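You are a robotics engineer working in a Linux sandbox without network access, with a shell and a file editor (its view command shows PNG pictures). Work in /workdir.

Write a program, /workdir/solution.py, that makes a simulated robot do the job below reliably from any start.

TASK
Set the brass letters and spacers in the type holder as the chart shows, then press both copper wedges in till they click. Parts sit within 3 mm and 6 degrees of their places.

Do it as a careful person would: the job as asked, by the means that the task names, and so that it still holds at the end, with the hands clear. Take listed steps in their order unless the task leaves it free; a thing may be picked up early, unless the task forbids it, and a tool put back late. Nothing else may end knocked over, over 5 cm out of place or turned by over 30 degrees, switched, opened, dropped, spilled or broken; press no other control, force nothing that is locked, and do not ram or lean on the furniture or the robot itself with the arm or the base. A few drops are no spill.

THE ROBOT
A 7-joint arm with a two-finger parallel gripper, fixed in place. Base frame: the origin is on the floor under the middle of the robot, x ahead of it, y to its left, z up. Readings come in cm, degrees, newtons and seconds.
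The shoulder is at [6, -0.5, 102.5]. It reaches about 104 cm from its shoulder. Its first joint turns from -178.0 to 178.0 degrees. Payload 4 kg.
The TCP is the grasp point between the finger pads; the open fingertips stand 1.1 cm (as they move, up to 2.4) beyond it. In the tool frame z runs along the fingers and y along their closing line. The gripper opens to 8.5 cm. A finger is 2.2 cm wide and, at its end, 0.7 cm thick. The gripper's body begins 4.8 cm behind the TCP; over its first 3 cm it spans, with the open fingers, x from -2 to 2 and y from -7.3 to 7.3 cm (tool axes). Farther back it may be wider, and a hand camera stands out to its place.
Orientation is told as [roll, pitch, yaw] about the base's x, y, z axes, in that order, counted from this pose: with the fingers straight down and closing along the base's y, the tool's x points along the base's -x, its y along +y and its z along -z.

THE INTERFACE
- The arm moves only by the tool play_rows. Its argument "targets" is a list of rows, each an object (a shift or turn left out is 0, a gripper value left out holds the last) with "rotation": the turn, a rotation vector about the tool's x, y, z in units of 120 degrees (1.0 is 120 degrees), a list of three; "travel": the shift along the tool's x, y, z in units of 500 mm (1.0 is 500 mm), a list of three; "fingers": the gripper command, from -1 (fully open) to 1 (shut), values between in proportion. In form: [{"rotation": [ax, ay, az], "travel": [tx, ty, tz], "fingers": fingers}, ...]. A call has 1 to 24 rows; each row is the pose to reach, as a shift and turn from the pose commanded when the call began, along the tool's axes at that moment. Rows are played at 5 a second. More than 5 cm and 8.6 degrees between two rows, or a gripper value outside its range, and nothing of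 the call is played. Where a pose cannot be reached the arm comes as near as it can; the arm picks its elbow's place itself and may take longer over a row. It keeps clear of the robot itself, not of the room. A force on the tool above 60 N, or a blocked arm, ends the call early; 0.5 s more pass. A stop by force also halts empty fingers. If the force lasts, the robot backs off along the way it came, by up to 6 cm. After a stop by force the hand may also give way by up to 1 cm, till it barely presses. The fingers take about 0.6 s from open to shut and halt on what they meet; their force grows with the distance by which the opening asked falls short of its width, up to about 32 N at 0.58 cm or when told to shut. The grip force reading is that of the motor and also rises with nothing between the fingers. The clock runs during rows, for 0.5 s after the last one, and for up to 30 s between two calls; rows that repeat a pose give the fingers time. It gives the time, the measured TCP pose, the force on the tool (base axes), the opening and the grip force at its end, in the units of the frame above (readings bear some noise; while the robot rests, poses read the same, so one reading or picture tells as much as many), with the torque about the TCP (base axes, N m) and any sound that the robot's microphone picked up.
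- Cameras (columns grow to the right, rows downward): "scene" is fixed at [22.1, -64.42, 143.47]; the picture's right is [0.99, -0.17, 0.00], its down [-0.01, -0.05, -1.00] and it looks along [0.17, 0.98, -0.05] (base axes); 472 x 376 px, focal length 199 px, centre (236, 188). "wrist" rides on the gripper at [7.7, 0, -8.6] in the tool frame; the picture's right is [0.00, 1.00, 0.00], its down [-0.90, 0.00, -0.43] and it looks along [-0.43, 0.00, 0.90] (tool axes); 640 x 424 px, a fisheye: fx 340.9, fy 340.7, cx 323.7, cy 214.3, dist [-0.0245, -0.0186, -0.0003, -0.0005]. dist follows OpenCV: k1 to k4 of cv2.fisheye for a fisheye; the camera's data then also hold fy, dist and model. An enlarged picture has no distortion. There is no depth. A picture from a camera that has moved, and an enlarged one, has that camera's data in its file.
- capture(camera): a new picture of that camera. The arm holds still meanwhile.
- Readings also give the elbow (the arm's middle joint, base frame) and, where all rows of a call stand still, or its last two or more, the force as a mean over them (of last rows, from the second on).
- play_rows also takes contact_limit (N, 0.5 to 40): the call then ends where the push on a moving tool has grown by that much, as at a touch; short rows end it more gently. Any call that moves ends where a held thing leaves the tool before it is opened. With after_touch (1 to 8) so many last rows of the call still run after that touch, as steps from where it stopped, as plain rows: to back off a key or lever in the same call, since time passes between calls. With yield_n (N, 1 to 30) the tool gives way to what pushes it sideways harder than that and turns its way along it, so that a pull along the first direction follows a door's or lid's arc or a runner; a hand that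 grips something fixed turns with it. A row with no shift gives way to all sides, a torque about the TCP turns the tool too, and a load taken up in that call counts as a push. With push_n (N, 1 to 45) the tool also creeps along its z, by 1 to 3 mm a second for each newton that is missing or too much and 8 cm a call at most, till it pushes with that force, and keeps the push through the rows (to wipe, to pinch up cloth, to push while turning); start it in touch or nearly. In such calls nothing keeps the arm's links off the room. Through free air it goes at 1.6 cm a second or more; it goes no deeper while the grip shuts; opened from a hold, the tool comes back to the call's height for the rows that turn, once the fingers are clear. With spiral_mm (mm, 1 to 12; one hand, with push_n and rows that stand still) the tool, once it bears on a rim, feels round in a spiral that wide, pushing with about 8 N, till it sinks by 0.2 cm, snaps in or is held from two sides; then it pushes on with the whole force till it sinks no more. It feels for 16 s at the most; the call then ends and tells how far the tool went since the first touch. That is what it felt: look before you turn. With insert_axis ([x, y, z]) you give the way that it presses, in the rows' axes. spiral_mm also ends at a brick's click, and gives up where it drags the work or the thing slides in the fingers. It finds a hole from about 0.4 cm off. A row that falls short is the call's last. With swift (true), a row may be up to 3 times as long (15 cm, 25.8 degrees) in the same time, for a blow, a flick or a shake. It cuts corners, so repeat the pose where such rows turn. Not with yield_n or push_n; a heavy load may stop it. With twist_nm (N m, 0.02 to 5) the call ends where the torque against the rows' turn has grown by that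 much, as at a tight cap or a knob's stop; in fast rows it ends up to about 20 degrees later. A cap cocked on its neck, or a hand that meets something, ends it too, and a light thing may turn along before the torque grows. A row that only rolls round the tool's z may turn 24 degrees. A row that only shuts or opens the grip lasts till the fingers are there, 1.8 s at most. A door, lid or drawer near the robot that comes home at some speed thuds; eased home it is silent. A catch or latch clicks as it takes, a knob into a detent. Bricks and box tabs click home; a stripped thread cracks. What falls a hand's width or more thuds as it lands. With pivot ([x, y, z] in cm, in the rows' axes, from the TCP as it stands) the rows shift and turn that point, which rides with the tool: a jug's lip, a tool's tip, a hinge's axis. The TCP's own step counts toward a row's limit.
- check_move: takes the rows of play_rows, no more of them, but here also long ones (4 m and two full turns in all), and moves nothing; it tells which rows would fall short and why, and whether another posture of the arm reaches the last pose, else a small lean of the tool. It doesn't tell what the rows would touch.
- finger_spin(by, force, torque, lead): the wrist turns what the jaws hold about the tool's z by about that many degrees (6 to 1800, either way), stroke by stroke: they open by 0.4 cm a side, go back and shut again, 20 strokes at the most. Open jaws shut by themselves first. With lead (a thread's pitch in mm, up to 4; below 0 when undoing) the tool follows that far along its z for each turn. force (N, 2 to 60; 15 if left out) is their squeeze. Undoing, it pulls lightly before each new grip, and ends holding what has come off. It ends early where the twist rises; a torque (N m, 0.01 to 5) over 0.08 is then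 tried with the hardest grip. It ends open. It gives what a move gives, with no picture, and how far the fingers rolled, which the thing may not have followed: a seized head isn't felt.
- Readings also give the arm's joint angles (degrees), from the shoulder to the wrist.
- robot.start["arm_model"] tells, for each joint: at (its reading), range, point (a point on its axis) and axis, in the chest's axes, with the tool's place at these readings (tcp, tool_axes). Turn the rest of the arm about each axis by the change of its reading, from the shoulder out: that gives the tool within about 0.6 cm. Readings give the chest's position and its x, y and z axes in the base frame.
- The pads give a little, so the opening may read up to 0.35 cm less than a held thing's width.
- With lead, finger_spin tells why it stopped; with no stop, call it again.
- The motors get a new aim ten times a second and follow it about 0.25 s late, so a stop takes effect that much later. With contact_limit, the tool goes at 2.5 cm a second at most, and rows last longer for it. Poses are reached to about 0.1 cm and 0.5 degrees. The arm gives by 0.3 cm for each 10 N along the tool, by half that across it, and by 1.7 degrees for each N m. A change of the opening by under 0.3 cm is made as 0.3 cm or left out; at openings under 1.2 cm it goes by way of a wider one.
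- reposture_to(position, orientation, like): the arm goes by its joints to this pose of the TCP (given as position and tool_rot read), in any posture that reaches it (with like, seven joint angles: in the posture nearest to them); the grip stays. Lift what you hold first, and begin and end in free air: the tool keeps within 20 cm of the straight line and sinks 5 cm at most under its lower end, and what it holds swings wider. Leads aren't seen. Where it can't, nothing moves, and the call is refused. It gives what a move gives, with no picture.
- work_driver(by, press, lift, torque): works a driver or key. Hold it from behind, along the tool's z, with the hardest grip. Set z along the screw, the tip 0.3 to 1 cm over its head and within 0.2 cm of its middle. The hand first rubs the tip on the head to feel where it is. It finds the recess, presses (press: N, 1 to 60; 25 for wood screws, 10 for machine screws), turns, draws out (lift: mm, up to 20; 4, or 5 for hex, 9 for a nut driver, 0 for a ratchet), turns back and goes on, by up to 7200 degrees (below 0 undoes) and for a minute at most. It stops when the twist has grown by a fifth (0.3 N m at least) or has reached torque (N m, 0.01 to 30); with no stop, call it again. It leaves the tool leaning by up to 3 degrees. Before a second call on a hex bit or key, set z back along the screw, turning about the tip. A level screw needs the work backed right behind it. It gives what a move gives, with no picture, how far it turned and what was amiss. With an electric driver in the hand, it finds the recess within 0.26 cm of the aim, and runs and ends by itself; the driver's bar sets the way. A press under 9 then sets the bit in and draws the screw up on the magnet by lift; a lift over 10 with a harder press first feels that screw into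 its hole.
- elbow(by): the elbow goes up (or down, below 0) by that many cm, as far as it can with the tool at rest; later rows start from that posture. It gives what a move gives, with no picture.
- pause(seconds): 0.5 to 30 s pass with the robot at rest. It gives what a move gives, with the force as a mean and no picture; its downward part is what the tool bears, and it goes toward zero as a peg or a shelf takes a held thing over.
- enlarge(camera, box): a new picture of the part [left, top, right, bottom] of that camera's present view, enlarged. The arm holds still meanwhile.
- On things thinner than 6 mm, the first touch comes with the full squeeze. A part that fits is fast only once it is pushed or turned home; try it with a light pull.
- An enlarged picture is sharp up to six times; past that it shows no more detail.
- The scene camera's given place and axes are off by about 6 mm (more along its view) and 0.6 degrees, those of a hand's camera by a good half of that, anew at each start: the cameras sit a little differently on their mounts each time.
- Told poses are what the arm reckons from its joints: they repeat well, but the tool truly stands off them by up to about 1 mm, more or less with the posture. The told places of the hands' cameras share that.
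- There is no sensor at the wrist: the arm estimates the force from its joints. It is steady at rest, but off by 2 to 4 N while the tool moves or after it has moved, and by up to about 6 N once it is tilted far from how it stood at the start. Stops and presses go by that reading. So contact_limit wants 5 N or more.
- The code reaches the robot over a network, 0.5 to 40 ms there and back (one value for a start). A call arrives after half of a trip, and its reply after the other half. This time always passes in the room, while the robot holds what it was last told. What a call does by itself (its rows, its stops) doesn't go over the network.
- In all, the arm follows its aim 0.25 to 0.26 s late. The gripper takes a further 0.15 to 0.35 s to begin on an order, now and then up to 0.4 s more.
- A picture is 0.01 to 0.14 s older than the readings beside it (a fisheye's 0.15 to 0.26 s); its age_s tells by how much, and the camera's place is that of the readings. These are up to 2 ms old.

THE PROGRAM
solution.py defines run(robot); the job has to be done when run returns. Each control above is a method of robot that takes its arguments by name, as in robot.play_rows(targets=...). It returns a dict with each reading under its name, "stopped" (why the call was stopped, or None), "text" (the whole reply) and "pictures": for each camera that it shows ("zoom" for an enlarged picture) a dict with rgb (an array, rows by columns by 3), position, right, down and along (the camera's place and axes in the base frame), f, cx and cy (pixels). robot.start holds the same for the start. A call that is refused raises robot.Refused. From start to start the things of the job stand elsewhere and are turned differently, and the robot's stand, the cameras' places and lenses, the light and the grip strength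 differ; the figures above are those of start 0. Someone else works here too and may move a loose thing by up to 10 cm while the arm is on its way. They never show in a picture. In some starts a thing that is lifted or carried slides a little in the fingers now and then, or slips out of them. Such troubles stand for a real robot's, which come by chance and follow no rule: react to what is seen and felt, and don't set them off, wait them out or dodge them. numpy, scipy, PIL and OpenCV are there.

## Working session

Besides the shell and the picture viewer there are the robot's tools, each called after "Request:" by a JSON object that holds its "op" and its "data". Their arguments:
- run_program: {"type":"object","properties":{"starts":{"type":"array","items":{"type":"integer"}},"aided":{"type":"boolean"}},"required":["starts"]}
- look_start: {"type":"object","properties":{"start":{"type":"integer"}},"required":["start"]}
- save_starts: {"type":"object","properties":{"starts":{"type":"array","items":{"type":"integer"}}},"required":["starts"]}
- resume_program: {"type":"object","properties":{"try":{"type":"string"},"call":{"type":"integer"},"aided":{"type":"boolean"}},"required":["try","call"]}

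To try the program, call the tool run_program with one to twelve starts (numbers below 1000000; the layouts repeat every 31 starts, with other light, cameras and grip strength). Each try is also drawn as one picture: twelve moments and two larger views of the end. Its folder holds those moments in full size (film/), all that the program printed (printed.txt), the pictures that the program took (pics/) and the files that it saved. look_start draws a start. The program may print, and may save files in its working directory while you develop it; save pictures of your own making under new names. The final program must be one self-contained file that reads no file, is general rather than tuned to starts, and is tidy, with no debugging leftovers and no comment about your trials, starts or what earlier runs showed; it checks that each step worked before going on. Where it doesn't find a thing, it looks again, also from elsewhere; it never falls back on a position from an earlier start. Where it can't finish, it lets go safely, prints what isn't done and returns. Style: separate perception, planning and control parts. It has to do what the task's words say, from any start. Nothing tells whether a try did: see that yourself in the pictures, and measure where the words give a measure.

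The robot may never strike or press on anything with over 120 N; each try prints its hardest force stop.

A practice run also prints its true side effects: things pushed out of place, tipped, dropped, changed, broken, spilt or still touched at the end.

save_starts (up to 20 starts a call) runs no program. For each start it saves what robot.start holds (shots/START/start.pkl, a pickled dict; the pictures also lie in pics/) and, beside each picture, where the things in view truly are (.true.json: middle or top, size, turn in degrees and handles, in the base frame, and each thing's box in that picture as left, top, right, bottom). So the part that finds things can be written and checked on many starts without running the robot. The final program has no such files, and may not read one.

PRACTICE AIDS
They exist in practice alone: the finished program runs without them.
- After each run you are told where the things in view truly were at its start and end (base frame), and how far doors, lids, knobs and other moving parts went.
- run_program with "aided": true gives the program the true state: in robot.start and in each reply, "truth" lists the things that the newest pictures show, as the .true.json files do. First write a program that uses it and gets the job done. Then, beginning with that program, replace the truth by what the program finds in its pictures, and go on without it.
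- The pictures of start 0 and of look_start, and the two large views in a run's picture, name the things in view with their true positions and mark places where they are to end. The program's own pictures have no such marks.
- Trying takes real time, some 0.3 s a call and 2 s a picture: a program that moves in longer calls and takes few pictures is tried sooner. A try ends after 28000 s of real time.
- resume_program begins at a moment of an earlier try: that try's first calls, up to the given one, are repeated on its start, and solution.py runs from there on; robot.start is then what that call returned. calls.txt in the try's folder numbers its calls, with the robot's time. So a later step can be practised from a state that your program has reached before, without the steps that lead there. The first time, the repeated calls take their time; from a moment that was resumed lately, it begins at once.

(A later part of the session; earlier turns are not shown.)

```bash
cd /workdir && cat src/c_plan.py
```

```text
# ======================================================================================
# Planning
# ======================================================================================

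CRUISE = 4.5
WORK_AREA = np.array([(-62.0, -32.0), (44.0, 4.0)])
CLUTTER_LINE, CLUTTER_HEIGHT = 7.0, 20.0


@dataclass
class Bench:
    """What is known of the workplace. seated maps each filled slot to where its part sits along the channel."""
    holder: Pose
    chart: Pose
    rows: list = field(default_factory=list)
    trays: list = field(default_factory=list)
    spots: list = field(default_factory=list)
    seated: dict = field(default_factory=dict)

    @property
    def floor(self):
        return self.holder.p[2] - HOLDER_HEIGHT

    @property
    def frame(self):
        """On the bench under the chart, with x along the chart and y toward the clutter behind it."""
        return Pose.level((*self.chart.p[:2], self.floor), self.chart.yaw)

    @property
    def cruise(self):
        """The height over the bench at which the hand passes over all parts."""
        return max([CRUISE, *(box.corners()[:, 2].max() + 1 - self.floor for box in self.loose_boxes())])

    def beside_holder(self, place):
        """How far a place lies outside the holder's outline."""
        return float((np.abs(self.holder.local(place)[:2]) - HOLDER_HALF).max())

    def covers(self, place):
        at = self.frame.local(place)[:2]
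        return bool(np.all((at > WORK_AREA[0]) & (at < WORK_AREA[1])))

    def floors(self, place, doubt):
        """The heights on which a part may rest if its middle lies within some doubt of a place."""
        at, beside_holder = np.abs(self.holder.local(place)[:2]), self.beside_holder(place)
        beside_channel = (np.abs(at - (0, CHANNEL_LINES[0])) - CHANNEL_HALF + 0.6).max()
        beside_felt = min([(np.abs(tray.local(place)[:2]) - TRAY_HALF + TRAY_RIM_WIDTH / 2).max() for tray in self.trays],
                          default=np.inf)
        levels = ((0.0, min(beside_holder, beside_felt) > -doubt), (TRAY_FLOOR, beside_felt < doubt),
                  (HOLDER_HEIGHT, beside_holder < doubt), (HOLDER_HEIGHT - CHANNEL_DEPTH, beside_channel < doubt))
        return [self.floor + height for height, possible in levels if possible]

    def chart_box(self):
        left, bottom, right, top = CHART_SHEET
        return Box.between((left - 0.3, bottom, -8), (right + 0.3, top + 0.3, 0.3), self.chart)

    def fixtures(self):
        rims = []
        for tray, side in itertools.product(self.trays, (-1, 1)):
            x, y = TRAY_HALF * side
            rims += [Box.between((x, y, 0), (-x, y - side * TRAY_RIM_WIDTH, TRAY_RIM_HEIGHT), tray),
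                     Box.between((x, y, 0), (x - side * TRAY_RIM_WIDTH, -y, TRAY_RIM_HEIGHT), tray)]
        clutter = Box.between((-90, CLUTTER_LINE, 0), (60, 60, CLUTTER_HEIGHT), self.frame)
        return [*holder_boxes(self.holder), self.chart_box(), clutter, *rims]

    def seated_boxes(self, but=None):
        return [slot.part_at(self.holder, x).box for slot, x in self.seated.items() if slot is not but]

    def known_boxes(self, but=None):
        return self.seated_boxes() + [spot.part.box for spot in self.spots if spot.part and spot is not but]

    def screens(self, but=None):
        """What can hide a part's edges."""
        return self.known_boxes(but) + [box.grown(-0.1) for box in holder_boxes(self.holder)]

    def loose_boxes(self, but=None):
        """All that stands about: the known parts, and a guess for each spot that is likely to be one."""
        boxes = self.known_boxes(but)
        for spot in self.spots:
            if spot is not but and not spot.part and (spot.metal != "steel" or spot.pending):
                top = max(self.floors(spot.place, 1.2)) + 2.8
                boxes.append(Box.between((-1.3, -1.3, self.floor), (1.3, 1.3, top), Pose.level((*spot.place[:2], 0), 0)))
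        return boxes

    def has_room_for(self, spot, part):
        """Whether a part, as posed for a spot, keeps out of the holder's body and of the other known parts."""
        core = part.pose(grid(*[(-1, 0, 1)] * 3) * (part.kind.half - 0.35))
        x, y, z = self.holder.local(core).T
        in_channel = (np.abs(x) < CHANNEL_HALF[0]) & (np.abs(np.abs(y) - CHANNEL_LINES[0]) < CHANNEL_HALF[1]) & (z > -CHANNEL_DEPTH)
        in_body = (holder_boxes(self.holder)[0].distance(core) < 0) & ~in_channel
        return not in_body.any() and all(box.distance(part.pose.p) > 0.3 for box in self.known_boxes(spot))

    def gap_around(self, spot, points):
        """How far some points keep from all that stands on the bench but a spot's own part."""
        return min(box.distance(points).min() for box in self.fixtures() + self.loose_boxes(spot))

    def forget_near(self, place, within):
        for spot in self.spots:
            if level_distance(spot.place, place) < within:
                spot.forget()

    def obstacles(self, but=None):
        felts = [Box.between((*-TRAY_HALF, -1), (*TRAY_HALF, TRAY_FLOOR), tray) for tray in self.trays]
        return Obstacles(self.fixtures() + felts + self.loose_boxes(but), self.floor)

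    def room(self, places, but=None):
        """For places on the bench: how far each lies within the outermost things, and how far from the nearest part."""
        ring = grid((-1, 1), (-1, 1))
        things = [holder_boxes(self.holder)[0].corners()] + [tray(ring * (*TRAY_HALF, 0)) for tray in self.trays]
        things += [self.chart(grid(CHART_SHEET[::2], CHART_SHEET[1:2]))] + [[spot.place] for spot in self.spots if spot.part]
        sides = ConvexHull(np.vstack(things)[:, :2]).equations
        inside = -(places[..., :2] @ sides[:, :2].T + sides[:, 2]).max(axis=-1)
        parts = np.array([box.pose.p[:2] for box in self.loose_boxes(but)] + [(np.inf, np.inf)])
        return inside, np.linalg.norm(places[..., None, :2] - parts, axis=-1).min(axis=-1)

    def astray(self):
        """The known parts that lie loose on the holder: those on top first, then from the handle's end."""
        spots = [spot for spot in self.spots if spot.part and self.beside_holder(spot.part.pose.p) < 0.5]
        return sorted(spots, key=lambda spot: (-round(spot.part.pose.p[2] - self.holder.p[2]), -self.holder.local(spot.place)[0]))

    def row_end(self, y):
        return max([x + slot.kind.width / 2 for slot, x in self.seated.items() if slot.y == y], default=-CHANNEL_HALF[0])

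    def add_spots(self, found):
        """Takes in the spots that are new, and sharper sightings of those that are not examined yet."""
        for spot in found:
            if not self.covers(spot.place) or (self.beside_holder(spot.place) < 1 and spot.strength < 0.35):
                continue
            same = min(self.spots, key=lambda other: level_distance(other.place, spot.place), default=None)
            if same is None or level_distance(same.place, spot.place) > (1.6 if same.part else 2.6):
                self.spots.append(spot)
            elif same.pending and spot.strength > same.strength:
                same.place, same.metal, same.strength = spot.place, spot.metal, spot.strength

    def reseat(self, found):
        """Keeps the slots that were found filled, up to each row's first gap. Gives those that no longer count."""
        before, self.seated = self.seated, {}
        for row in self.rows:
            self.seated.update((slot, found[slot]) for slot in itertools.takewhile(found.__contains__, row))
        gained = [slot.part_at(self.holder, x).box for slot, x in self.seated.items() if slot not in before]
        self.spots[:] = [spot for spot in self.spots if all(box.distance(spot.place) > 0.2 for box in gained)]
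        lost = [slot for slot in before if slot not in self.seated]
        self.spots += [Spot.over(slot.part_at(self.holder, before[slot]), self.floor) for slot in lost]
        return lost


class Obstacles:
    def __init__(self, boxes, floor):
        self.boxes, self.floor = boxes, floor
        self.corners = np.array([box.corners() for box in boxes])
        self.low, self.high = self.corners.min(axis=1), self.corners.max(axis=1)

    def clearance(self, tool, opening, load=None, enough=1.5):
        """The least distance of the hand and its load from anything, but no more than what is enough."""
        points = tool(hand_points(opening, load))
        least = min(enough, points[:, 2].min() - self.floor)
        points = points[points[:, 2] < self.high[:, 2].max() + enough]
        near = np.all((points > self.low[:, None] - enough) & (points < self.high[:, None] + enough), axis=-1)
        for index in np.flatnonzero(near.any(axis=1)):
            least = min(least, self.boxes[index].distance(points[near[index]]).min())
        corners = tool.local(self.corners.reshape(-1, 3))
        return min(least, *(block.distance(corners).min() for block in hand_blocks(opening)))


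class Reach:
    """Which tool poses the arm takes with its elbow up and its wrist bent down, away from limits and singular postures."""
    UPPER_ARM, FOREARM, HAND = 42.07, 31.43, 30.95

    def __init__(self, start):
        base, shoulder = start["arm_model"]["point"][:2]
        self.shoulder = Pose(np.array(start["chest position"]), np.array(start["chest axes"]).T)((*base[:2], shoulder[2]))

    def facing(self, place):
        """The tool's yaw at which the camera points away from the robot and the last joint is in its middle."""
        return heading(place - self.shoulder) - 180

    def distance(self, place):
        return level_distance(place, self.shoulder)

    def joints(self, tool):
        """The seven joint angles of such a posture, and the wrist's place from the shoulder."""
        wrist = tool.p - self.HAND * tool.R[:, 2] - self.shoulder
        length = min(np.linalg.norm(wrist), self.UPPER_ARM + self.FOREARM - 0.01)
        outward = wrist / np.linalg.norm(wrist)
        side = np.cross(UP, outward) / np.hypot(*outward[:2])
        along = (self.UPPER_ARM ** 2 - self.FOREARM ** 2 + length ** 2) / (2 * length)
        elbow = outward * along + np.cross(outward, side) * np.sqrt(max(self.UPPER_ARM ** 2 - along ** 2, 0))
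        forearm = (outward * length - elbow) / self.FOREARM
        swing = heading((tool.R[:, 2] @ np.cross(side, forearm), -tool.R[:, 2] @ side))
        angles = (heading(wrist), heading((elbow[2], elbow @ np.cross(side, UP))), 0.0, angle_between(elbow, forearm),
                  swing, angle_between(forearm, tool.R[:, 2]), heading(forearm @ tool.R))
        return np.array(angles), wrist

    def allows(self, tool, slack=0.0):
        angles, wrist = self.joints(tool)
        swing, bend, roll = np.abs(angles[4:])
        return bool(np.linalg.norm(wrist) < 71.5 + slack and np.hypot(*wrist[:2]) > 22 - 3 * slack and angles[3] < 135 + 5 * slack
                    and swing < 115 + 15 * slack and 24 - 8 * slack < bend < 110 + 4 * slack and roll < 150 + 12 * slack)


@dataclass(frozen=True, eq=False)
class Move:
    """A way to take a part: load is the part in the tool's frame, goal where to put it unless it goes into the holder."""
    load: Part
    opening: float
    tool: Pose
    goal: Part = None

    def tool_for(self, part):
        return part.pose @ self.load.pose.inverse()


@dataclass(frozen=True, eq=False)
class Drag:
    """A way to pull a part out of a corner: tool has the shut fingertips on its top, way is the shift from there."""
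    tool: Pose
    way: np.ndarray


def pad_cover(load, opening):
    """The area in which a pad bears on the held part."""
    across = int(np.argmax(np.abs(load.pose.R[1])))
    half = load.kind.half * (np.arange(3) != across)
    face = load.pose(grid(*[np.linspace(-0.9, 0.9, 9) if size else (0.0,) for size in half]) * half)
    covered = (np.abs(face[:, 0]) < PAD_HALF_WIDTH) & (face[:, 2] < tip_length(opening))
    return covered.mean() * 4 * np.prod(half[half > 0])


def grip_width(load):
    return float(2 * np.abs(load.pose.R[1]) @ load.kind.half)


class Planner:
    SHIFTING_TILTS = (0, 15, 25, 33, 41, 49, 57, -15, -27)
    TURNING_TILTS = (57, -33, 52, -38, 62, -28)
    TIP_OVER_FOOT = CHANNEL_DEPTH + 0.2
    ENTRY_GAP = 0.6
    ENTRY_LIFT = CRUISE - HOLDER_HEIGHT + CHANNEL_DEPTH

    def __init__(self, reach, bench):
        self.reach, self.bench = reach, bench

    def hover(self, tool, opening, load=None, level=None):
        """The tool, raised till it passes over all that stands on the bench."""
        lowest = (hand_points(opening, load) @ tool.R[2]).min() + tool.p[2]
        return tool.shifted(UP * max(0.0, self.bench.floor + (level or self.bench.cruise) - lowest))

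    def viewpoints(self, target, distance, yaws, tilts, opening=FULL_OPENING, load=None):
        """Tool poses from which the camera has a point in the middle of its picture."""
        obstacles = self.bench.obstacles()
        for tilt, yaw in itertools.product(tilts, yaws):
            R = tool_pose(target, yaw, tilt).R
            tool = Pose(target - R @ (CAMERA_PLACE + CAMERA_AXIS * distance), R)
            if self.reach.allows(tool) and obstacles.clearance(tool, opening, load) > 1.2:
                yield tool

    def path(self, start, roll, goal, opening, load):
        """Poses that lead from start to goal over everything, or None. roll is the last joint's angle at the start."""
        obstacles = self.bench.obstacles()
        first, last = (np.array([*tool.p, *tool_angles(tool)]) for tool in (start, goal))
        turned = self.reach.joints(goal)[0][6] - roll + wrap(self.reach.facing(goal.p) - self.reach.facing(start.p))
        last[3] = first[3] + turned + wrap(last[3] - first[3] - turned)
        steps = (2.5, 6.0) if load else (3.8, 7.0)
        needed = min(1.0, *(obstacles.clearance(self.hover(tool, opening, load), opening, load) - 0.1 for tool in (start, goal)))
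        for level, via in self.detours(start.p, goal.p, bool(load)):
            for keys in self.key_poses(first, via, last):
                sweep = [tool_pose(key[:3], *key[3:]) for key in interpolate(keys, *steps)]
                sweep = [self.hover(tool, opening, load, level) for tool in sweep]
                if (all(self.reach.allows(tool, 1.0) for tool in sweep[1:])
                        and np.all(np.abs(np.diff([self.reach.joints(tool)[0][4:] for tool in sweep], axis=0)) < 45)
                        and all(obstacles.clearance(tool, opening, load) >= needed for tool in sweep)):
                    return [*[sweep[0]] * 2 * bool(sweep[0].p[2] > start.p[2] + 0.3), *sweep[1:], goal]
        return None

    def detours(self, start, goal, loaded):
        """Heights and points to pass, the best first. A load is kept away from the bench's edges and from other parts."""
        frame = self.bench.frame
        ends = frame.local([start, goal])[:, 0]
        vias = np.vstack([(start + goal) / 2, frame(grid(np.arange(ends.min() - 6, ends.max() + 9, 6), (-7, -12, -17, -22, -27)))])
        shares = np.linspace(0, 1, 12)[:, None, None]
        costs = 0.0
        for end in (start, goal):
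            inside, free = self.bench.room(end + (vias - end) * shares)
            risk = loaded * (2 * ramp(inside, 4, 0) + 3 * ramp(free, 3.5, 1.5))
            costs = costs + np.linalg.norm((vias - end)[:, :2], axis=1) * (1 + risk.mean(axis=0))
        costs[0] -= 2
        cruise = self.bench.cruise
        choices = [(cost + 4 * extra, cruise + extra, via) for cost, via in zip(costs, vias) for extra in (0, 4, 9)]
        return [choice[1:] for choice in sorted(choices, key=lambda choice: choice[0])]

    def key_poses(self, first, via, last):
        """Two ways through a point: turning all along, or turning there with the fingers straight down."""
        before, after = level_distance(first, via), level_distance(via, last)
        middle = first + (last - first) * (before + 1) / (before + after + 2)
        middle[:2] = via[:2]
        yield [first, middle, last]
        yaws = [end[3] + wrap(self.reach.facing(via) - self.reach.facing(end[:3])) for end in (first, last)]
        yield [first, *(np.array([*middle[:3], yaw, 0.0]) for yaw in yaws), last]

    def workable(self, tool, width, obstacles, load=None, margin=0.2):
        """The widest of some openings with which the hand can come down to a pose and shut on nothing else, or None."""
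        shut = round(width, 1)
        if self.reach.allows(tool) and self.reach.allows(self.hover(tool, shut, load, CRUISE)):
            if obstacles.clearance(tool, shut) > margin / 2:
                openings = (round(width + extra, 1) for extra in (1.6, 1.1, 0.7))
                return next((opening for opening in openings if obstacles.clearance(tool, opening) > margin), None)
        return None

    def entry(self, slot):
        """Where along its channel a part is let down: a little clear of the row, or in the middle of the last gap."""
        end = self.bench.row_end(slot.y)
        return end + slot.kind.width / 2 + min(self.ENTRY_GAP, (CHANNEL_HALF[0] - end - slot.kind.width) / 2)

    def insertion(self, part, slot, obstacles):
        """A grasp from above that can set an upright part in its slot. The pads keep clear of the part before it."""
        if not part.upright or part.kind is not slot.kind:
            return None
        moves, fixtures = [], Obstacles(self.bench.fixtures(), self.bench.floor)
        grip = np.array([PAD_HALF_WIDTH + 0.1 - part.kind.width / 2, 0,
                         self.TIP_OVER_FOOT + tip_length(PART_DEPTH) - part.kind.height / 2])
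        for spin, side in itertools.product((0, 180) if part.kind.reversible else (0,), (0, 180)):
            pose = Pose.level(part.pose.p, part.pose.yaw + spin)
            tool = tool_pose(pose(grip), pose.yaw + side)
            move = Move(Part(part.kind, tool.inverse() @ pose), self.workable(tool, PART_DEPTH, obstacles), tool)
            over_slot = move.tool_for(slot.part_at(self.bench.holder, self.entry(slot), self.ENTRY_LIFT))
            if move.opening and self.reach.allows(over_slot) and fixtures.clearance(over_slot, 3.0) > 1:
                rolls = [self.reach.joints(pose)[0][6] for pose in (tool, over_slot)]
                moves.append((abs(rolls[0] - rolls[1]) + abs(rolls[0]) - 200 * move.opening - 100 * (side == 180), move))
        return min(moves, key=lambda entry: entry[0])[1] if moves else None

    def grasps(self, part, obstacles, tilts, daring=False):
        """Grasps on two opposite faces of a part: those with much pad on it and with the earlier of the tilts first.

        Daring grasps may be askew, shallow and close to other things.
        """
        floor, options = part.pose.p[2] - part.half_height, []
        heights = np.arange(2 * part.half_height - 0.28, 0.3, -0.14) if daring else (0.35, 0.75, 1.25)
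        skews, steepest, least = ((0, 12, -12, 24, -24), 0.6, 0.25) if daring else ((0,), 0.3, 0.7)
        for axis, side, skew in itertools.product(np.flatnonzero(np.abs(part.pose.R[2]) < steepest), (-90, 90), skews):
            normal = part.pose.R[:, axis]
            closing = turn(UP, heading(normal) + skew)[:, 0]
            pose = Pose(part.pose.p, Rotation.align_vectors([closing], [normal])[0].as_matrix() @ part.pose.R)
            yaw, width = heading(closing) + side, 2 * part.kind.half[axis]
            extent = 2 * np.abs(closing @ part.pose.R) @ part.kind.half
            for tilt, ahead, height in itertools.product(tilts, (0, -0.3, 0.3, -0.8, 0.8), heights):
                tip = part.pose.p + turn(UP, yaw)[:, 0] * ahead
                tip[2] = floor + height + PAD_HALF_WIDTH * abs(np.sin(np.radians(tilt)))
                R = tool_pose(tip, yaw, tilt).R
                tool = Pose(tip - R[:, 2] * tip_length(width), R)
                load = Part(part.kind, tool.inverse() @ pose)
                cover = pad_cover(load, width)
                if cover > least:
                    flaws = 0.15 * tilts.index(tilt) + abs(ahead) / 5 + angle_between(closing, normal) / 30
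                    options.append((min(cover, 1.8) - flaws, tool, load, extent))
        for _, tool, load, extent in sorted(options, key=lambda entry: -entry[0]):
            if opening := self.workable(tool, extent, obstacles, load, 0.05 if daring else 0.2):
                yield Move(load, opening, tool)

    @staticmethod
    def resting_tilts(load):
        """The tool's tilts at which its load can rest flat on a floor, each with how upright it then is, from -1 to 1."""
        axis, found = load.pose.R[:, int(np.argmin(np.abs(load.pose.R[1])))], []
        for tilt in wrap(-heading((axis[2], axis[0])), 90) + np.array([-90, 0, 90]):
            up = tool_pose(UP, 0, tilt).R[2]
            clearance = (hand_points(round(grip_width(load), 1)) @ up).min() - (load.box.corners() @ up).min()
            if -42 < tilt < 66 and clearance > 0.28:
                found.append((tilt, round(up @ load.pose.R[:, 2])))
        return found

    def free_places(self, near, but=None):
        """Places to put a part down, with their floors' heights: roomy, well on the bench and in easy reach."""
        places = self.bench.frame(grid(*(np.arange(low, high, 1.5) for low, high in WORK_AREA.T)))
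        inside, free = self.bench.room(places, but)
        free = np.min([free - 1, *(box.distance(places + UP * 0.7) for box in self.bench.fixtures())], axis=0)
        radius = np.linalg.norm((places - self.reach.shoulder)[:, :2], axis=1)
        costs = (0.15 * np.linalg.norm((places - near)[:, :2], axis=1) + 0.05 * np.linalg.norm(places - self.bench.holder.p, axis=1)
                 - np.minimum(free, 5) - np.minimum(inside, 5) + 0.5 * np.maximum(np.abs(radius - 52) - 7, 0))
        chosen = []
        for index in np.argsort(costs):
            place = places[index]
            if free[index] > 2.2 and inside[index] > 2 and all(level_distance(place, other) > 4 for other, _ in chosen):
                chosen.append((place, self.bench.floors(place, 1e-6)[0]))
                if len(chosen) == 8:
                    break
        return chosen

    def placements(self, load, tilt, places, obstacles):
        """Ways to leave the load at one of some places."""
        for (place, floor), angle in itertools.product(places, (90, -90, 60, -60, 120, -120, 30, -30, 0)):
            R = tool_pose(place, self.reach.facing(place) + angle, tilt).R
            goal = Part.resting(load.kind, R @ load.pose.R, place, floor)
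            if (self.workable(goal.pose @ load.pose.inverse(), grip_width(load), obstacles, load) or 0) > grip_width(load) + 1:
                yield goal

    def disposal(self, load, tilt, places, obstacles):
        """Any way to leave the load: as upright as it can be put, or else as the tool holds it at this tilt."""
        flat = [tilt for tilt, _ in sorted(self.resting_tilts(load), key=lambda entry: -entry[1])]
        return next((goal for tilt in [*flat, tilt] for goal in self.placements(load, tilt, places, obstacles)), None)

    def turnings(self, part, obstacles):
        """Grasps with which a part can be put down more upright than it is, each with the tool's tilt for that."""
        before = round(part.pose.R[2, 2])
        for move in self.grasps(part, obstacles, self.TURNING_TILTS):
            yield from ((move, tilt) for tilt, upright in self.resting_tilts(move.load) if upright > before)

    def shifts(self, part, obstacles):
        """Grasps with which a part can be put down elsewhere, no less upright than it is."""
        before = round(part.pose.R[2, 2])
        for move in self.grasps(part, obstacles, self.SHIFTING_TILTS):
            yield from ((move, tilt) for tilt, upright in self.resting_tilts(move.load) if upright >= before)

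    def drag(self, spot, obstacles):
        """The pull that gets a part farthest from all else, and not out toward the bench's edges."""
        bench, part, options = self.bench, spot.part, []
        corners = part.box.corners()
        footprint = np.vstack([corners, (corners + np.roll(corners, 1, axis=0)) / 2, (corners + np.roll(corners, 2, axis=0)) / 2])
        footprint[:, 2] = corners[:, 2].min() + 0.25
        least_gap = min(0.2, bench.gap_around(spot, footprint) - 0.15)
        least_inside = min(1.0, bench.room(part.pose.p)[0] - 0.5)
        top = np.array([*part.pose.p[:2], corners[:, 2].max() + tip_length(0)])
        for angle, length in itertools.product(range(0, 360, 20), (2.5, 4.0)):
            way = turn(UP, angle)[:, 0] * length
            gaps = [bench.gap_around(spot, footprint + way * share) for share in (0.1, 0.25, 0.5, 0.75, 1.0)]
            if min(gaps) > least_gap and gaps[-1] > 0.8 and bench.room(part.pose.p + way)[0] > least_inside:
                options.append((min(gaps[-1], 3.0) - 0.1 * length, way))
        for (_, way), ahead, spin in itertools.product(sorted(options, key=lambda entry: -entry[0]), (0, 0.4), (0, 180, 90, 270)):
            tool = tool_pose(top + way / np.linalg.norm(way) * ahead, level_heading(part.pose) + spin)
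            if all(self.reach.allows(pose) and obstacles.clearance(pose.shifted(UP * -0.1), 0.0) > 0.05
                   for pose in (tool, tool.shifted(way / 2), tool.shifted(way))):
                return Drag(tool, way)
        return None

    def rescue(self, spot, places, obstacles):
        """For a part that is hemmed in: a drag while that has not been tried twice, else a daring grasp."""
        part = spot.part
        if not spot.leaning and self.bench.gap_around(spot, part.pose.p) > 5:
            return None
        drag = self.drag(spot, obstacles) if self.bench.beside_holder(part.pose.p) > 0.3 else None
        if drag and spot.drags < 2:
            return drag
        for move in itertools.islice(self.grasps(part, obstacles, (0, 25, -20), daring=True), 6):
            if goal := self.disposal(move.load, tool_angles(move.tool)[1], places, obstacles):
                return Move(move.load, move.opening, move.tool, goal)
        return drag

    def next_move(self, spot, slot):
        """What brings a part nearer to its slot: setting it, else turning it up, else putting it where that can be done.

        With no slot, the part is only put out of the way.
        """
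        part, obstacles = spot.part, self.bench.obstacles(spot)
        if slot and not spot.leaning and (move := self.insertion(part, slot, obstacles)):
            return move

        def leads_on(goal):
            if not slot:
                return True
            if goal.upright:
                return self.insertion(Part(slot.kind, goal.pose), slot, obstacles)
            return next(self.turnings(goal, obstacles), None)

        places = self.free_places(part.pose.p, spot)
        ways = [self.shifts(part, obstacles)]
        if slot and not part.upright:
            ways.insert(0, self.turnings(part, obstacles))
        for options in ways:
            for move, tilt in itertools.islice(options, 24):
                goals = itertools.islice(self.placements(move.load, tilt, places, obstacles), 18)
                if goal := next(filter(leads_on, goals), None):
                    return Move(move.load, move.opening, move.tool, goal)
        return self.rescue(spot, places, obstacles)


def interpolate(keys, step, angle_step):
    """Rows of x, y, z, yaw and tilt that lead through some such keys in steps no longer than those given."""
    rows = [keys[0]]
    for start, end in zip(keys, keys[1:]):
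        count = np.ceil(max(np.linalg.norm((end - start)[:3]) / step, np.linalg.norm((end - start)[3:]) / angle_step, 1))
        rows += list(np.linspace(start, end, int(count) + 1)[1:])
    return rows
```

```bash
cd /workdir && grep -n "seat\|SETBACK\|INJECT\|inject" runs/021_start66/log.txt | cut -c1-330 | tail -32
```

```text
124:[609 p110] seat sp 0.85 +0.00 +0.03 | D 0.83 +0.08 +0.00 | N 0.91 +0.03 -0.00 | A 0.89 +0.03 +0.00 | H 0.34 +1.32 -0.18 | sp 0.55 +0.33 -0.43
133:[645 p116] seat sp 0.86 +0.00 +0.03 | D 0.83 +0.08 +0.00 | N 0.91 +0.03 +0.00 | A 0.90 +0.03 +0.06 | H 0.90 +0.03 +0.06 | sp 0.71 +0.06 +0.36 | sp 0.60 +0.33 -0.43
141:[679 p120] seat sp 0.86 -0.00 +0.03 | D 0.84 +0.02 +0.00 | N 0.91 +0.03 +0.00 | A 0.91 +0.03 +0.06 | H 0.90 +0.03 +0.06 | sp 0.92 +0.03 +0.02 | we 0.72 -0.18 +0.36 | sp 0.44 +0.41 -0.45
154:[750 p127] seat sp 0.87 -0.01 +0.03 | D 0.84 +0.02 +0.00 | N 0.91 +0.03 +0.00 | A 0.91 +0.03 +0.06 | H 0.90 +0.03 +0.06 | sp 0.92 +0.03 +0.02 | we 0.70 -0.17 +0.35 | sp 0.92 -0.01 -0.04 | E 0.40 -0.84 -0.28
162:[799 p131] INJECT corner E [8.55 2.44 0.  ]
163:[803 p131] SETBACK a part slipped out of the fingers
165:[810 p133] seat sp 0.87 -0.00 +0.03 | D 0.84 +0.02 +0.00 | N 0.91 +0.03 +0.00 | A 0.91 +0.03 +0.06 | H 0.90 +0.03 +0.06 | sp 0.92 +0.03 +0.02 | we 0.74 -0.18 +0.36 | sp 0.93 +0.00 -0.03 | E 0.42 -0.65 -0.26
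177:[867 p141] seat sp 0.85 -0.01 +0.03 | D 0.84 +0.02 -0.00 | N 0.91 +0.03 +0.00 | A 0.91 +0.03 +0.06 | H 0.90 +0.03 +0.06 | sp 0.93 +0.03 +0.02 | we 0.70 -0.16 +0.36 | sp 0.92 -0.01 -0.04 | E 0.83 +0.02 +0.00 | D 0.34 +0.03 -0.33
185:[903 p145] seat sp 0.88 -0.01 +0.03 | D 0.84 +0.02 +0.00 | N 0.91 +0.03 +0.00 | A 0.91 +0.03 +0.06 | H 0.90 +0.03 +0.06 | sp 0.92 +0.03 +0.02 | we 0.71 -0.18 +0.36 | sp 0.88 -0.01 -0.03 | E 0.81 +0.02 -0.00 | D 0.81 +0.04 +0.06 | A 0.35 +1.06 +0.54
193:[943 p149] seat sp 0.89 -0.01 +0.03 | D 0.84 +0.02 +0.00 | N 0.91 +0.03 +0.00 | A 0.91 +0.03 +0.06 | H 0.90 +0.03 +0.06 | sp 0.92 +0.04 +0.02 | we 0.71 -0.18 +0.35 | sp 0.89 -0.01 -0.03 | E 0.82 +0.02 +0.00 | D 0.82 +0.04 +0.06 | A 0.88 +0.04 +0.06 | M 0.35 +0.29 +0.25
201:[983 p153] seat sp 0.88 -0.02 +0.03 | D 0.85 +0.02 +0.00 | N 0.92 +0.03 +0.00 | A 0.91 +0.03 +0.06 | H 0.91 +0.03 +0.06 | sp 0.92 +0.04 +0.02 | we 0.69 -0.17 +0.35 | sp 0.87 -0.02 -0.04 | E 0.83 +0.02 -0.00 | D 0.82 +0.04 -0.00 | A 0.89 +0.04 +0.06 | M 0.88 +0.01 +0.06 | sp 0.62 +0.06 -0.44
221:[1100 p165] seat sp 0.87 -0.01 +0.03 | D 0.84 +0.02 +0.00 | N 0.92 +0.03 +0.00 | A 0.91 +0.03 +0.06 | H 0.90 +0.03 +0.06 | sp 0.92 +0.03 +0.02 | we 0.73 -0.18 +0.36 | sp 0.89 -0.02 -0.03 | E 0.82 +0.02 +0.00 | D 0.83 +0.04 +0.06 | A 0.89 +0.04 +0.06 | M 0.90 +0.01 +0.06 | sp 0.93 +0.05 -0.01 | we 0.55 +0.04 -0.43
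224:[1106 p166] seat we 0.68 -0.27 +0.34 | sp 0.92 +0.06 -0.01 | we 0.55 +0.05 -0.45
243:[1208 p178] seat sp 0.87 -0.01 +0.03 | D 0.84 +0.02 +0.00 | N 0.91 +0.03 +0.00 | A 0.91 +0.03 +0.06 | H 0.90 +0.03 +0.06 | sp 0.93 +0.04 +0.02 | we 0.67 +0.13 -0.07 | sp 0.88 -0.02 -0.04 | E 0.82 +0.02 -0.00 | D 0.83 +0.05 +0.06 | A 0.89 +0.04 +0.06 | M 0.89 +0.01 +0.06 | sp 0.93 +0.05 -0.01 | we 0.62 +0.04 -0.43
246:[1215 p179] seat sp 0.92 +0.06 -0.01 | we 0.62 +0.95 -0.45
253:[1241 p181] seat sp 0.87 -0.00 +0.03 | D 0.83 +0.02 +0.00 | N 0.91 +0.03 +0.00 | A 0.91 +0.03 +0.06 | H 0.90 +0.03 +0.06 | sp 0.94 +0.04 +0.02 | we 0.81 +0.11 -0.01 | sp 0.89 -0.01 -0.03 | E 0.81 +0.02 -0.00 | D 0.83 +0.05 +0.06 | A 0.89 +0.04 +0.06 | M 0.90 +0.01 +0.06 | sp 0.92 +0.04 -0.00 | we 0.65 +1.03 -0.43
255:[1244 p182] seat sp 0.91 +0.05 -0.00 | we 0.61 +0.93 -0.44
257:[1247 p183] seat sp 0.92 +0.04 -0.01 | we 0.56 +0.04 -0.28
259:[1249 p184] seat sp 0.92 +0.05 -0.01 | we 0.64 +0.05 -0.24
260:[1249 p184] SETBACK a part doesn't sit in its channel
269:[1318 p193] seat sp 0.93 -0.00 +0.02 | D 0.86 +0.02 +0.00 | N 0.92 +0.03 +0.00 | A 0.91 +0.03 +0.06 | H 0.90 +0.03 -0.00 | sp 0.90 +0.05 +0.01 | we 0.70 +0.05 -0.01 | sp 0.93 -0.01 -0.02 | E 0.82 +0.02 +0.06 | D 0.84 +0.05 +0.06 | A 0.86 +0.04 +0.06 | M 0.33 +0.00 +0.19 | sp 0.39 +0.33 -0.45
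271:[1321 p194] seat M 0.38 +0.16 +0.49 | sp 0.53 +0.59 -0.32
273:[1323 p195] seat M 0.38 +0.01 +0.50 | sp 0.59 -0.14 -0.28
274:[1323 p195] SETBACK a part doesn't sit in its channel
285:[1379 p205] seat sp 0.88 -0.01 +0.02 | D 0.85 +0.02 +0.00 | N 0.91 +0.03 -0.00 | A 0.91 +0.03 +0.06 | H 0.91 +0.03 -0.00 | sp 0.94 +0.04 +0.01 | we 0.71 +0.12 -0.01 | sp 0.89 -0.02 -0.01 | E 0.82 +0.02 +0.06 | D 0.84 +0.06 +0.06 | A 0.89 +0.04 +0.06 | M 0.88 -0.00 +0.06 | sp 0.61 +0.05 -0.43
300:[1458 p222] seat sp 0.89 -0.01 +0.02 | D 0.85 +0.02 -0.00 | N 0.91 +0.03 +0.00 | A 0.91 +0.03 +0.06 | H 0.90 +0.03 +0.00 | sp 0.94 +0.04 +0.02 | we 0.74 +0.12 -0.01 | sp 0.90 -0.01 -0.00 | E 0.82 +0.02 +0.06 | D 0.83 +0.06 +0.06 | A 0.89 +0.04 +0.06 | M 0.88 -0.00 +0.06 | sp 0.93 +0.05 -0.02 | we 0.61 +1.02 -0.44
312:[1525 p229] seat sp 0.88 -0.01 +0.02 | D 0.85 +0.02 +0.00 | N 0.91 +0.03 -0.00 | A 0.91 +0.03 +0.06 | H 0.90 +0.03 -0.00 | sp 0.94 +0.04 +0.01 | we 0.70 +0.04 -0.01 | sp 0.87 -0.01 -0.00 | E 0.83 +0.02 +0.06 | D 0.84 +0.06 +0.06 | A 0.89 +0.04 +0.06 | M 0.88 -0.00 +0.06 | sp 0.90 +0.05 -0.02 | we 0.69 +0.19 -0.10
319:[1552 p231] seat sp 0.88 -0.00 +0.02 | D 0.84 +0.02 +0.00 | N 0.91 +0.03 -0.00 | A 0.91 +0.03 +0.06 | H 0.90 +0.03 -0.00 | sp 0.94 +0.04 +0.02 | we 0.82 +0.11 -0.01 | sp 0.89 -0.01 +0.00 | E 0.83 +0.02 +0.06 | D 0.83 +0.06 +0.06 | A 0.88 +0.04 +0.06 | M 0.88 -0.00 +0.06 | sp 0.94 +0.04 -0.01 | we 0.72 +0.12 -0.01
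321:[1555 p232] seat sp 0.93 +0.05 -0.02
323:[1557 p233] seat sp 0.92 +0.05 -0.03
325:[1560 p234] seat sp 0.92 +0.05 -0.02
326:[1560 p234] SETBACK a part doesn't sit in its channel
```

```bash
cd /workdir && cat dev/lib.py dev/trace.py dev/inject.py; cat src/d_control.py
```

```text
import sys,glob,pickle; sys.path.insert(0,'/workdir/dev')
from data import *
import numpy as np; np.set_printoptions(suppress=True,precision=3,linewidth=160)
exec(''.join(open(f).read() for f in sorted(glob.glob('/workdir/src/*.py'))+['/workdir/dev/trace.py']))
R0=np.diag([-1.,1,-1])
def tool_of(d): return Pose(np.array(d['position']),Rotation.from_euler('xyz',d['tool_rot'],degrees=True).as_matrix()@R0)
ERRS=pickle.load(open('/workdir/tmp/errs_free.pkl','rb'))
ZOFF={'010_start37':.2,'010_start35':-.18,'010_start42':-.1}
def view_of(name,d,cal=True):
    t=tool_of(d); v=View.of_picture(d['pic'],finger_screens(t,d['width']))
    return v.remounted(t,ERRS[name]) if cal else v
def true_holder(D):
    h=[t for t in truth_of(D) if t['name']=='type holder'][0]
    H=Pose.level(h['centre'],h['yaw']); return Pose(H([-4.25,0,1]),H.R)
def save(ims,cols,f='/workdir/tmp/m.png'): Image.fromarray(mont([np.clip(i,0,255).astype(np.uint8) for i in ims],cols)).save(f)
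def draw(img,view,outline,pose,col=(0,255,0),hidden=()):
    m,px,sp,n=edge_pieces(view,outline,pose,hidden)
    for p,s in zip(px,sp): cv2.line(img,tuple(((p-s*.6)*16).astype(int)),tuple(((p+s*.6)*16).astype(int)),col,1,cv2.LINE_AA,4)
def load_pics(run):
    P=pickle.load(open(f'/workdir/runs/{run}/pics.pkl','rb'))
    def get(n):
        d=P[n-1]; pic=dict(d['pic']); pic['rgb']=cv2.imdecode(pic['rgb'],1); tool=Pose(*d['tool'])
        v=View.of_picture(pic,finger_screens(tool,d['width']-.1)).remounted(tool,d['error']); v.tool=tool; return v
    return get
import re
def scout_of(run):
    get=load_pics(run); L=open(f'/workdir/runs/{run}/log.txt').read().split('\n')
    cal=[l for l in L if '] cal ' in l][-1]; n=[float(x) for x in re.findall(r'-?\d+\.?\d*(?:e-?\d+)?',cal.split('] cal')[1])]
    holder=Pose.level(n[6:9],n[9])
    p0=int(re.search(r'p(\d+)',[l for l in L if '] chart' in l][0]).group(1))
    pal=Palette(get(1)); chart=find_chart(get(p0-1),pal); chart=fit_chart(get(p0),chart)[0]
    sc=Scout.__new__(Scout); sc.bench=Bench(holder,chart); sc.palette=pal
    return sc,get,L


import pickle, time
SEAT = []
np.set_printoptions(suppress=True, precision=2, linewidth=170)
LOG, PICS = [], []
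T0 = time.time()
CAP = [3000]
class OutOfTime(BaseException):
    pass
def TRACE(*a):
    LOG.append('[%d p%d] ' % (time.time() - T0, len(PICS)) + ' '.join(str(x) for x in a).replace('array(', '').replace('np.float64', ''))
def KEEP(picture, arm, error):
    PICS.append(dict(pic={k: (cv2.imencode('.jpg', v, [cv2.IMWRITE_JPEG_QUALITY, 97, cv2.IMWRITE_JPEG_SAMPLING_FACTOR, cv2.IMWRITE_JPEG_SAMPLING_FACTOR_444])[1] if k == 'rgb' else v) for k, v in picture.items()}, tool=(arm.tool.p, arm.tool.R), width=arm.width, error=error.copy()))
    if time.time() - T0 > CAP[0] or len(PICS) > 700:
        CAP[0] = 1e9
        if not CAP[1:]:
            CAP.append(1)
            raise OutOfTime()
_run = run
def run(robot):
    try:
        _run(robot)
    except OutOfTime:
        print('OUT OF TIME')
    finally:
        open('log.txt', 'w').write('\n'.join(LOG))
        pickle.dump(PICS, open('pics.pkl', 'wb'))
        print('setbacks', [l.replace('SETBACK ', '')[:42] for l in LOG if 'SETBACK' in l][:9], 'real', int(time.time() - T0), 'pics', len(PICS))

_RNG = np.random.default_rng(int(time.time() * 1000) % 100000)
_LEFT = [6]
_pick = Handler.pick
def pick(self, spot, move, trusting):
    _pick(self, spot, move, trusting)
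    b, arm = self.bench, self.arm
    if _LEFT[0] <= 0 or _RNG.random() > 0.33:
        return
    _LEFT[0] -= 1
    r, load = _RNG.random(), arm.load
    if r < 0.4:
        # set it down in a corner
        for _ in range(30):
            s = _RNG.choice([-1, 1])
            p = b.holder((7 + _RNG.uniform(1.3, 1.6), s * _RNG.uniform(2.2, 2.5), 0))
            if b.room(p)[1] > 3.5:
                break
        else:
            return
        yaw = min((b.holder.yaw + 90 * k for k in range(4)), key=lambda y: abs(wrap(y - self.planner.reach.facing(p))))
        tool = tool_pose((*p[:2], b.floor), yaw, tool_angles(arm.tool)[1])
        tool = tool.shifted((p - tool(arm.load.pose.p)) * (1, 1, 0))
        if not self.pilot.travel(self.planner.hover(tool, arm.gap, arm.load)):
            return
        arm.feel(arm.tool.shifted(UP * -4.3), 0.2, 5)
        TRACE("INJECT corner", arm.load.kind.name, b.holder.local(p))
        arm.rise(0.3)
        arm.open_to(round(arm.gap + 0.35, 1))
        raise Dropped(load)
    if r < 0.75:
        p = b.holder((_RNG.uniform(-7.5, 7), _RNG.uniform(-4.5, 4.5), 0))
    else:
        t = b.trays[_RNG.integers(len(b.trays))]
        a = _RNG.uniform(-1, 1); s = np.sign(t.local(b.holder.p)[0])
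        p = t((s * (9.6 + _RNG.uniform(-1, 1)), a * 6, 0))
    if b.room(p)[0] < 3 or b.gap_around(None, p * (1, 1, 0) + UP * (b.floor + 2.1)) < -5:
        _LEFT[0] += 1
        return
    yaw = self.planner.reach.facing(p) + _RNG.uniform(-90, 90) if _RNG.random() < 0.5 else b.holder.yaw + 180 * _RNG.integers(2) + _RNG.normal() * 8
    tool = tool_pose((*p[:2], b.floor), yaw, _RNG.choice([0, 0, 15, 30]))
    tool = tool.shifted((p - tool(arm.load.pose.p)) * (1, 1, 0))
    if self.pilot.travel(self.planner.hover(tool, arm.gap, arm.load)):
        TRACE("INJECT", arm.load.kind.name, b.holder.local(p))
        arm.open_to(round(arm.gap + 0.9, 1))
        arm.opening = 0.0
        arm.play([arm.tool] * 3)
        raise Dropped(load)
Handler.pick = pick


# ======================================================================================
# Control
# ======================================================================================


class Setback(Exception):
    """A step didn't work out; the job can recover and try again."""


class Dropped(Setback):
    """The held part has left the fingers."""

    def __init__(self, part):
        super().__init__("a part slipped out of the fingers")
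        self.metal = part.kind.metal


class Arm:
    """The arm and its gripper. load is the held part in the tool's frame."""
    MOST_ROWS, ROW_SHIFT, ROW_TURN = 24, 4.2, 7.8

    def __init__(self, robot):
        self.robot, self.opening, self.load, self.clicks = robot, FULL_OPENING, None, 0
        self.note(robot.start)

    def note(self, reply):
        R = Rotation.from_euler("xyz", reply["tool_rot"], degrees=True).as_matrix() @ FINGERS_DOWN
        self.tool, self.width = Pose(np.array(reply["position"], float), R), reply["width"]
        self.joints = np.array(reply["joint angles"], float)
        self.clicks += any(line.startswith("heard") and ("snap" in line or "click" in line) for line in reply["text"].split("\n"))
        for line in reply["text"].split("\n"):
            if line.startswith(("heard", "out of", "stopped")) and "as much as was asked" not in line:
                TRACE("   >", reply["time"], line[:150])

    def play(self, poses, **limits):
        """Goes through the poses, a row for each. Tells whether it got to the end."""
        for first in range(0, len(poses), self.MOST_ROWS):
            rows = []
            for pose in poses[first:first + self.MOST_ROWS]:
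                step = self.tool.inverse() @ pose
                rows.append({"travel": (step.p / 50).tolist(), "fingers": 1 - 2 * self.opening / FULL_OPENING,
                             "rotation": (Rotation.from_matrix(step.R).as_rotvec(degrees=True) / 120).tolist()})
            reply = self.robot.play_rows(targets=rows, **limits)
            self.note(reply)
            if self.load and (self.width < 0.9 or "left the tool" in reply["text"]):
                lost, self.load = self.load, None
                raise Dropped(lost)
            if reply["stopped"] or "out of reach" in reply["text"]:
                return False
        return True

    def follow(self, poses, step=ROW_SHIFT, rest=0, **limits):
        """Goes straight from pose to pose in rows no longer than step, and rests for some rows at the end."""
        rows = []
        for start, end in zip([self.tool, *poses], poses):
            shift, spin = end.p - start.p, Rotation.from_matrix(end.R @ start.R.T).as_rotvec()
            count = int(np.ceil(max(np.linalg.norm(shift) / step, np.degrees(np.linalg.norm(spin)) / self.ROW_TURN, 1)))
            rows += [start.nudged(np.concatenate([shift, spin]) * (k + 1) / count) for k in range(count)]
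        return self.play(rows + rows[-1:] * rest, **limits)

    def feel(self, goal, step, force=8):
        """Goes toward a pose, but stops at a touch. Gives the distance that is left."""
        self.follow([goal], step, contact_limit=force)
        return float(np.linalg.norm(goal.p - self.tool.p))

    def settle(self, goal, within=0.03):
        """Takes up what the arm lacks of a pose near by."""
        for _ in range(4):
            if np.linalg.norm(goal.p - self.tool.p) < within and np.abs(goal.R - self.tool.R).max() < 0.007:
                return
            self.follow([goal], 1.0, rest=1)

    def rise(self, by):
        self.follow([self.tool.shifted(UP * by)], 1.2)

    def open_to(self, opening):
        self.opening, self.load = opening, None
        for _ in range(3):
            self.play([self.tool] * 4)
            if abs(self.width - opening) < 0.45:
                return

    def grip(self, load, tolerance):
        """Shuts the fingers. Tells whether they have closed on something as wide as the load."""
        self.opening = 0.0
        self.play([self.tool] * 5)
        self.load = load if self.width > 0.9 else None
        return abs(self.width - grip_width(load)) < tolerance

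    @property
    def gap(self):
        """How far the pads stand apart, or soon will."""
        return round(grip_width(self.load), 1) if self.load else self.opening

    def push(self, force):
        self.play([self.tool] * 6, push_n=force)

    def reposture(self, goal, like):
        angles = Rotation.from_matrix(goal.R @ FINGERS_DOWN).as_euler("xyz", degrees=True)
        self.note(self.robot.reposture_to(position=goal.p.tolist(), orientation=angles.tolist(), like=like.tolist()))


class WristCamera:
    """Takes pictures and gives them as views, with the error of the camera's mount taken out."""
    SHARPEST = 6

    def __init__(self, robot, arm):
        self.robot, self.arm, self.error = robot, arm, np.zeros(6)
        self.lens = View.of_picture(robot.start["pictures"]["wrist"])
        self.mount = arm.tool.inverse() @ self.lens.camera

    def view_of(self, picture):
        screens = finger_screens(self.arm.tool, self.arm.width - 0.1)
        KEEP(picture, self.arm, self.error)
        return View.of_picture(picture, screens).remounted(self.arm.tool, self.error)

    def wide(self):
        return self.view_of(self.robot.capture(camera="wrist")["pictures"]["wrist"])

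    def close_up(self, point, half):
        """An enlarged picture of what lies within so many cm of a point."""
        lens = View(self.lens.rgb, self.arm.tool @ self.mount, self.lens.f, self.lens.centre, self.lens.dist)
        size = np.array(lens.rgb.shape[1::-1])
        reach = int(np.clip(half * lens.scale(point), size[0] / self.SHARPEST / 2, size[1] / 2))
        middle = np.clip(np.round(lens.project(point)).astype(int), reach, size - reach)
        box = [*(middle - reach).tolist(), *(middle + reach).tolist()]
        return self.view_of(self.robot.enlarge(camera="wrist", box=box)["pictures"]["zoom"])


class Pilot:
    """Takes the arm through free air on planned paths."""

    def __init__(self, arm, planner):
        self.arm, self.planner = arm, planner

    def clear(self):
        """Raises the hand over all that stands on the bench."""
        height = self.planner.hover(self.arm.tool, self.arm.gap, self.arm.load).p[2] - self.arm.tool.p[2]
        if height > 0.3:
            self.arm.rise(height)

    def travel(self, goal):
        """Goes to a pose in free air. Tells whether there was a way."""
        arm = self.arm
        self.clear()
        path = self.planner.path(arm.tool, arm.joints[6], goal, max(arm.gap, round(arm.width, 1)), arm.load)
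        if path is None:
            TRACE("no path", arm.tool.p, np.round(tool_angles(arm.tool)), goal.p, np.round(tool_angles(goal)))
            return False
        if not arm.follow(path, rest=2):
            raise Setback("the arm was stopped on its way")
        return True

    def go(self, goal):
        if not self.travel(goal):
            raise Setback("there is no clear way for the arm")

    def look_at(self, target, distance, yaws, tilts):
        """Brings the camera to see a point from so far, at the first of some yaws and tilts that can be reached."""
        self.restore_posture()
        viewpoints = self.planner.viewpoints(target, distance, yaws, tilts, self.arm.gap, self.arm.load)
        return any(self.travel(tool) for tool in itertools.islice(viewpoints, 3))

    def restore_posture(self):
        """Brings the joints back to the planner's kind of posture, if they have strayed from it."""
        arm, reach = self.arm, self.planner.reach
        strayed = np.abs(arm.joints - reach.joints(arm.tool)[0])
        if strayed[2] < 50 and strayed[4:].max() < 70 and reach.allows(arm.tool, 1.0):
            return
        TRACE("reposture", arm.joints, reach.joints(arm.tool)[0])
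        arm.rise(max(0.0, self.planner.bench.floor + 16 - arm.tool.p[2]))
        home = lookout(reach, reach.facing(self.planner.bench.holder.p) + 180, 0)
        arm.reposture(home, reach.joints(home)[0])
```

```bash
cd /workdir && cat src/b2_find.py | sed -n 1,110p; grep -n "def face_share" -A14 src/b3_parts.py; grep -n "def holder_colour" -A16 src/b3_parts.py
```

```text
def ramp(values, low, high):
    return np.clip((values - low) / (high - low), 0, 1)


def weighted_mean(image, weights):
    return cv2.filter2D(image.astype(np.float32), -1, (weights / weights.sum()).astype(np.float32))


def peaks(image, radius, least):
    """Rows and columns of an image's local maxima, the highest first."""
    disc = cv2.getStructuringElement(cv2.MORPH_ELLIPSE, (2 * radius + 1,) * 2)
    rows, columns = np.nonzero((image >= cv2.dilate(image, disc)) & (image > least))
    found = []
    for at in sorted(zip(rows, columns), key=lambda at: -image[at]):
        if all(np.hypot(at[0] - other[0], at[1] - other[1]) > radius for other in found):
            found.append(at)
    return found


class Palette:
    """Tells materials by colour. The bench's wood serves as the white balance."""
    WOOD = np.array([0.26, 0.33])

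    def __init__(self, view):
        self.cast = np.zeros(2)
        _, red, yellow = self.channels(view.rgb[::4, ::4])
        wooden = (red > 0.1) & (red < 0.42) & (yellow > 0.18) & (yellow < 0.55)
        if wooden.any():
            self.cast = np.array([np.median(red[wooden]), np.median(yellow[wooden])]) - self.WOOD

    def channels(self, rgb):
        """Log brightness, redness (log red to green) and yellowness (log green to blue)."""
        red, green, blue = np.moveaxis(np.log(np.asarray(rgb, np.float32) + 4), -1, 0)
        return (red + green) / 2, red - green - float(self.cast[0]), green - blue - float(self.cast[1])

    def grey(self, rgb):
        _, red, yellow = self.channels(rgb)
        return ramp(yellow, 0.22, 0.12) * ramp(np.abs(red - 0.02), 0.2, 0.12)

    def brass(self, rgb):
        _, red, yellow = self.channels(rgb)
        return ramp(yellow, 0.5, 0.7) * ramp(red - 0.45 * yellow, 0.25, 0.1)

    def copper(self, rgb):
        _, red, yellow = self.channels(rgb)
        return ramp(yellow, 0.35, 0.5) * ramp(red - 0.45 * yellow, 0.22, 0.35)

    def felt(self, rgb):
        _, red, yellow = self.channels(rgb)
        return ramp(red, -0.02, -0.1) * ramp(yellow, 0.05, 0.15)

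    def brown(self, rgb):
        return ramp(self.channels(rgb)[1], 0.32, 0.42)

    def steel_on(self, rgb, holder_rgb):
        """Steel is lighter than the holder, or as light and less blue."""
        light, red, yellow = np.moveaxis(np.stack(self.channels(rgb), axis=-1) - self.channels(holder_rgb), -1, 0)
        return np.maximum(ramp(light, 0.3, 0.45), ramp(light, -0.25, 0.0) * ramp(red + yellow, 0.04, 0.08))

    def metals(self, rgb):
        return {"brass": self.brass(rgb), "copper": self.copper(rgb), "steel": self.grey(rgb)}


def ground_under(view, height, half):
    """A level frame in the middle of what a view shows, not farther out than half the patch that is wanted."""
    offset = view.on_level(view.centre, height) - view.camera.p
    offset[:2] *= min(1.0, half / 2 / (np.hypot(*offset[:2]) + 1e-9))
    return Pose.level(view.camera.p + offset, 0)


def fit_holder(view, holder, play, twist, hidden_by=(), rise=0.05):
    """Finds the holder within so many cm and degrees of a guess. Gives its pose and the fit's quality."""
    coarse = view.crop(holder.p, 9 + play, 12)
    guesses = [Pose(holder.p, turn(UP, angle) @ holder.R) for angle in span(twist, 1.0)]
    found = search_outline(coarse, HOLDER_OUTLINE, guesses, grid(span(play, 0.1), span(play, 0.1)), hidden_by)
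    if not found:
        return holder, 0.0
    return fit_outline([view], HOLDER_OUTLINE, found[0][1], np.array([0.3, 0.3, rise, 0, 0, 2]), 0.2, hidden_by)


def holder_colour(view, holder, hidden_by):
    """The colour of the holder's top face, or None where too little of it shows."""
    points = holder(grid(span(6.5, 0.25), (-3.7, -0.6, 0.0, 0.6, 3.7)))[None]
    shown = view.shows(points, hidden_by)
    return np.median(view.sample(points)[shown], axis=0) if shown.sum() > 20 else None


def find_holder(view, palette, height, rise):
    """The holder in a wide view: a grey slab on a coloured ground, with a brown handle at one end."""
    scale, best = 2, []
    rgb, points = view.rectify(ground_under(view, height, 40), (40, 40), scale)
    grey = np.where(view.shows(points), palette.grey(rgb), 0.4).astype(np.float32)
    cells = grid(span(11, 1 / scale), span(11, 1 / scale)).reshape(22 * scale + 1, -1, 3).transpose(1, 0, 2)
    for yaw in range(0, 180, 6):
        outside = (np.abs(Pose.level((0, 0, 0), yaw).local(cells)[..., :2]) - HOLDER_HALF).max(axis=-1)
        slab, ring = outside < -0.3, (outside > 1.2) & (outside < 3)
        response = cv2.filter2D(grey, -1, (slab / slab.sum() - ring / ring.sum()).astype(np.float32))
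        at = np.unravel_index(np.argmax(response), response.shape)
        best.append((response[at], Pose.level(points[at], yaw)))
    contrast, holder = max(best, key=lambda entry: entry[0])
    if contrast < 0.35:
        return None
    holder, quality = fit_holder(view, holder, 1.5, 6, rise=rise)
    ends = [Pose(holder.p, turn(UP, angle) @ holder.R) for angle in (0, 180)]
    grips = [end(grid(np.linspace(9.5, HANDLE_END - 1, 9), (-0.3, 0, 0.3), (-0.5,)))[None] for end in ends]
    brown = [np.mean(palette.brown(view.sample(grip)) * view.shows(grip)) for grip in grips]
    return ends[int(np.argmax(brown))] if quality > 0.4 and abs(brown[0] - brown[1]) > 0.35 else None

83:def face_share(view, palette, part):
84-    """How much of the part's upper face, as posed, has the colour of its metal."""
85-    axis = int(np.argmax(np.abs(part.pose.R[2])))
86-    points = grid(*[np.linspace(-0.85, 0.85, 7)] * 3) * part.kind.half
87-    points[:, axis] = part.kind.half[axis] * np.sign(part.pose.R[2, axis])
88-    points = part.pose(points)[None]
89-    shown = view.shows(points)
90-    return float(np.sum(palette.metals(view.sample(points))[part.kind.metal] * shown) / max(shown.sum(), 1))
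91-
92-
93-def fit_part(view, part, hidden_by=(), freedom=LEVEL_FREEDOM):
94-    pose, quality = fit_outline([view], part.kind.outline, part.pose, freedom, 0.15, hidden_by)
95-    return Part(part.kind, pose), quality
96-
97-
```

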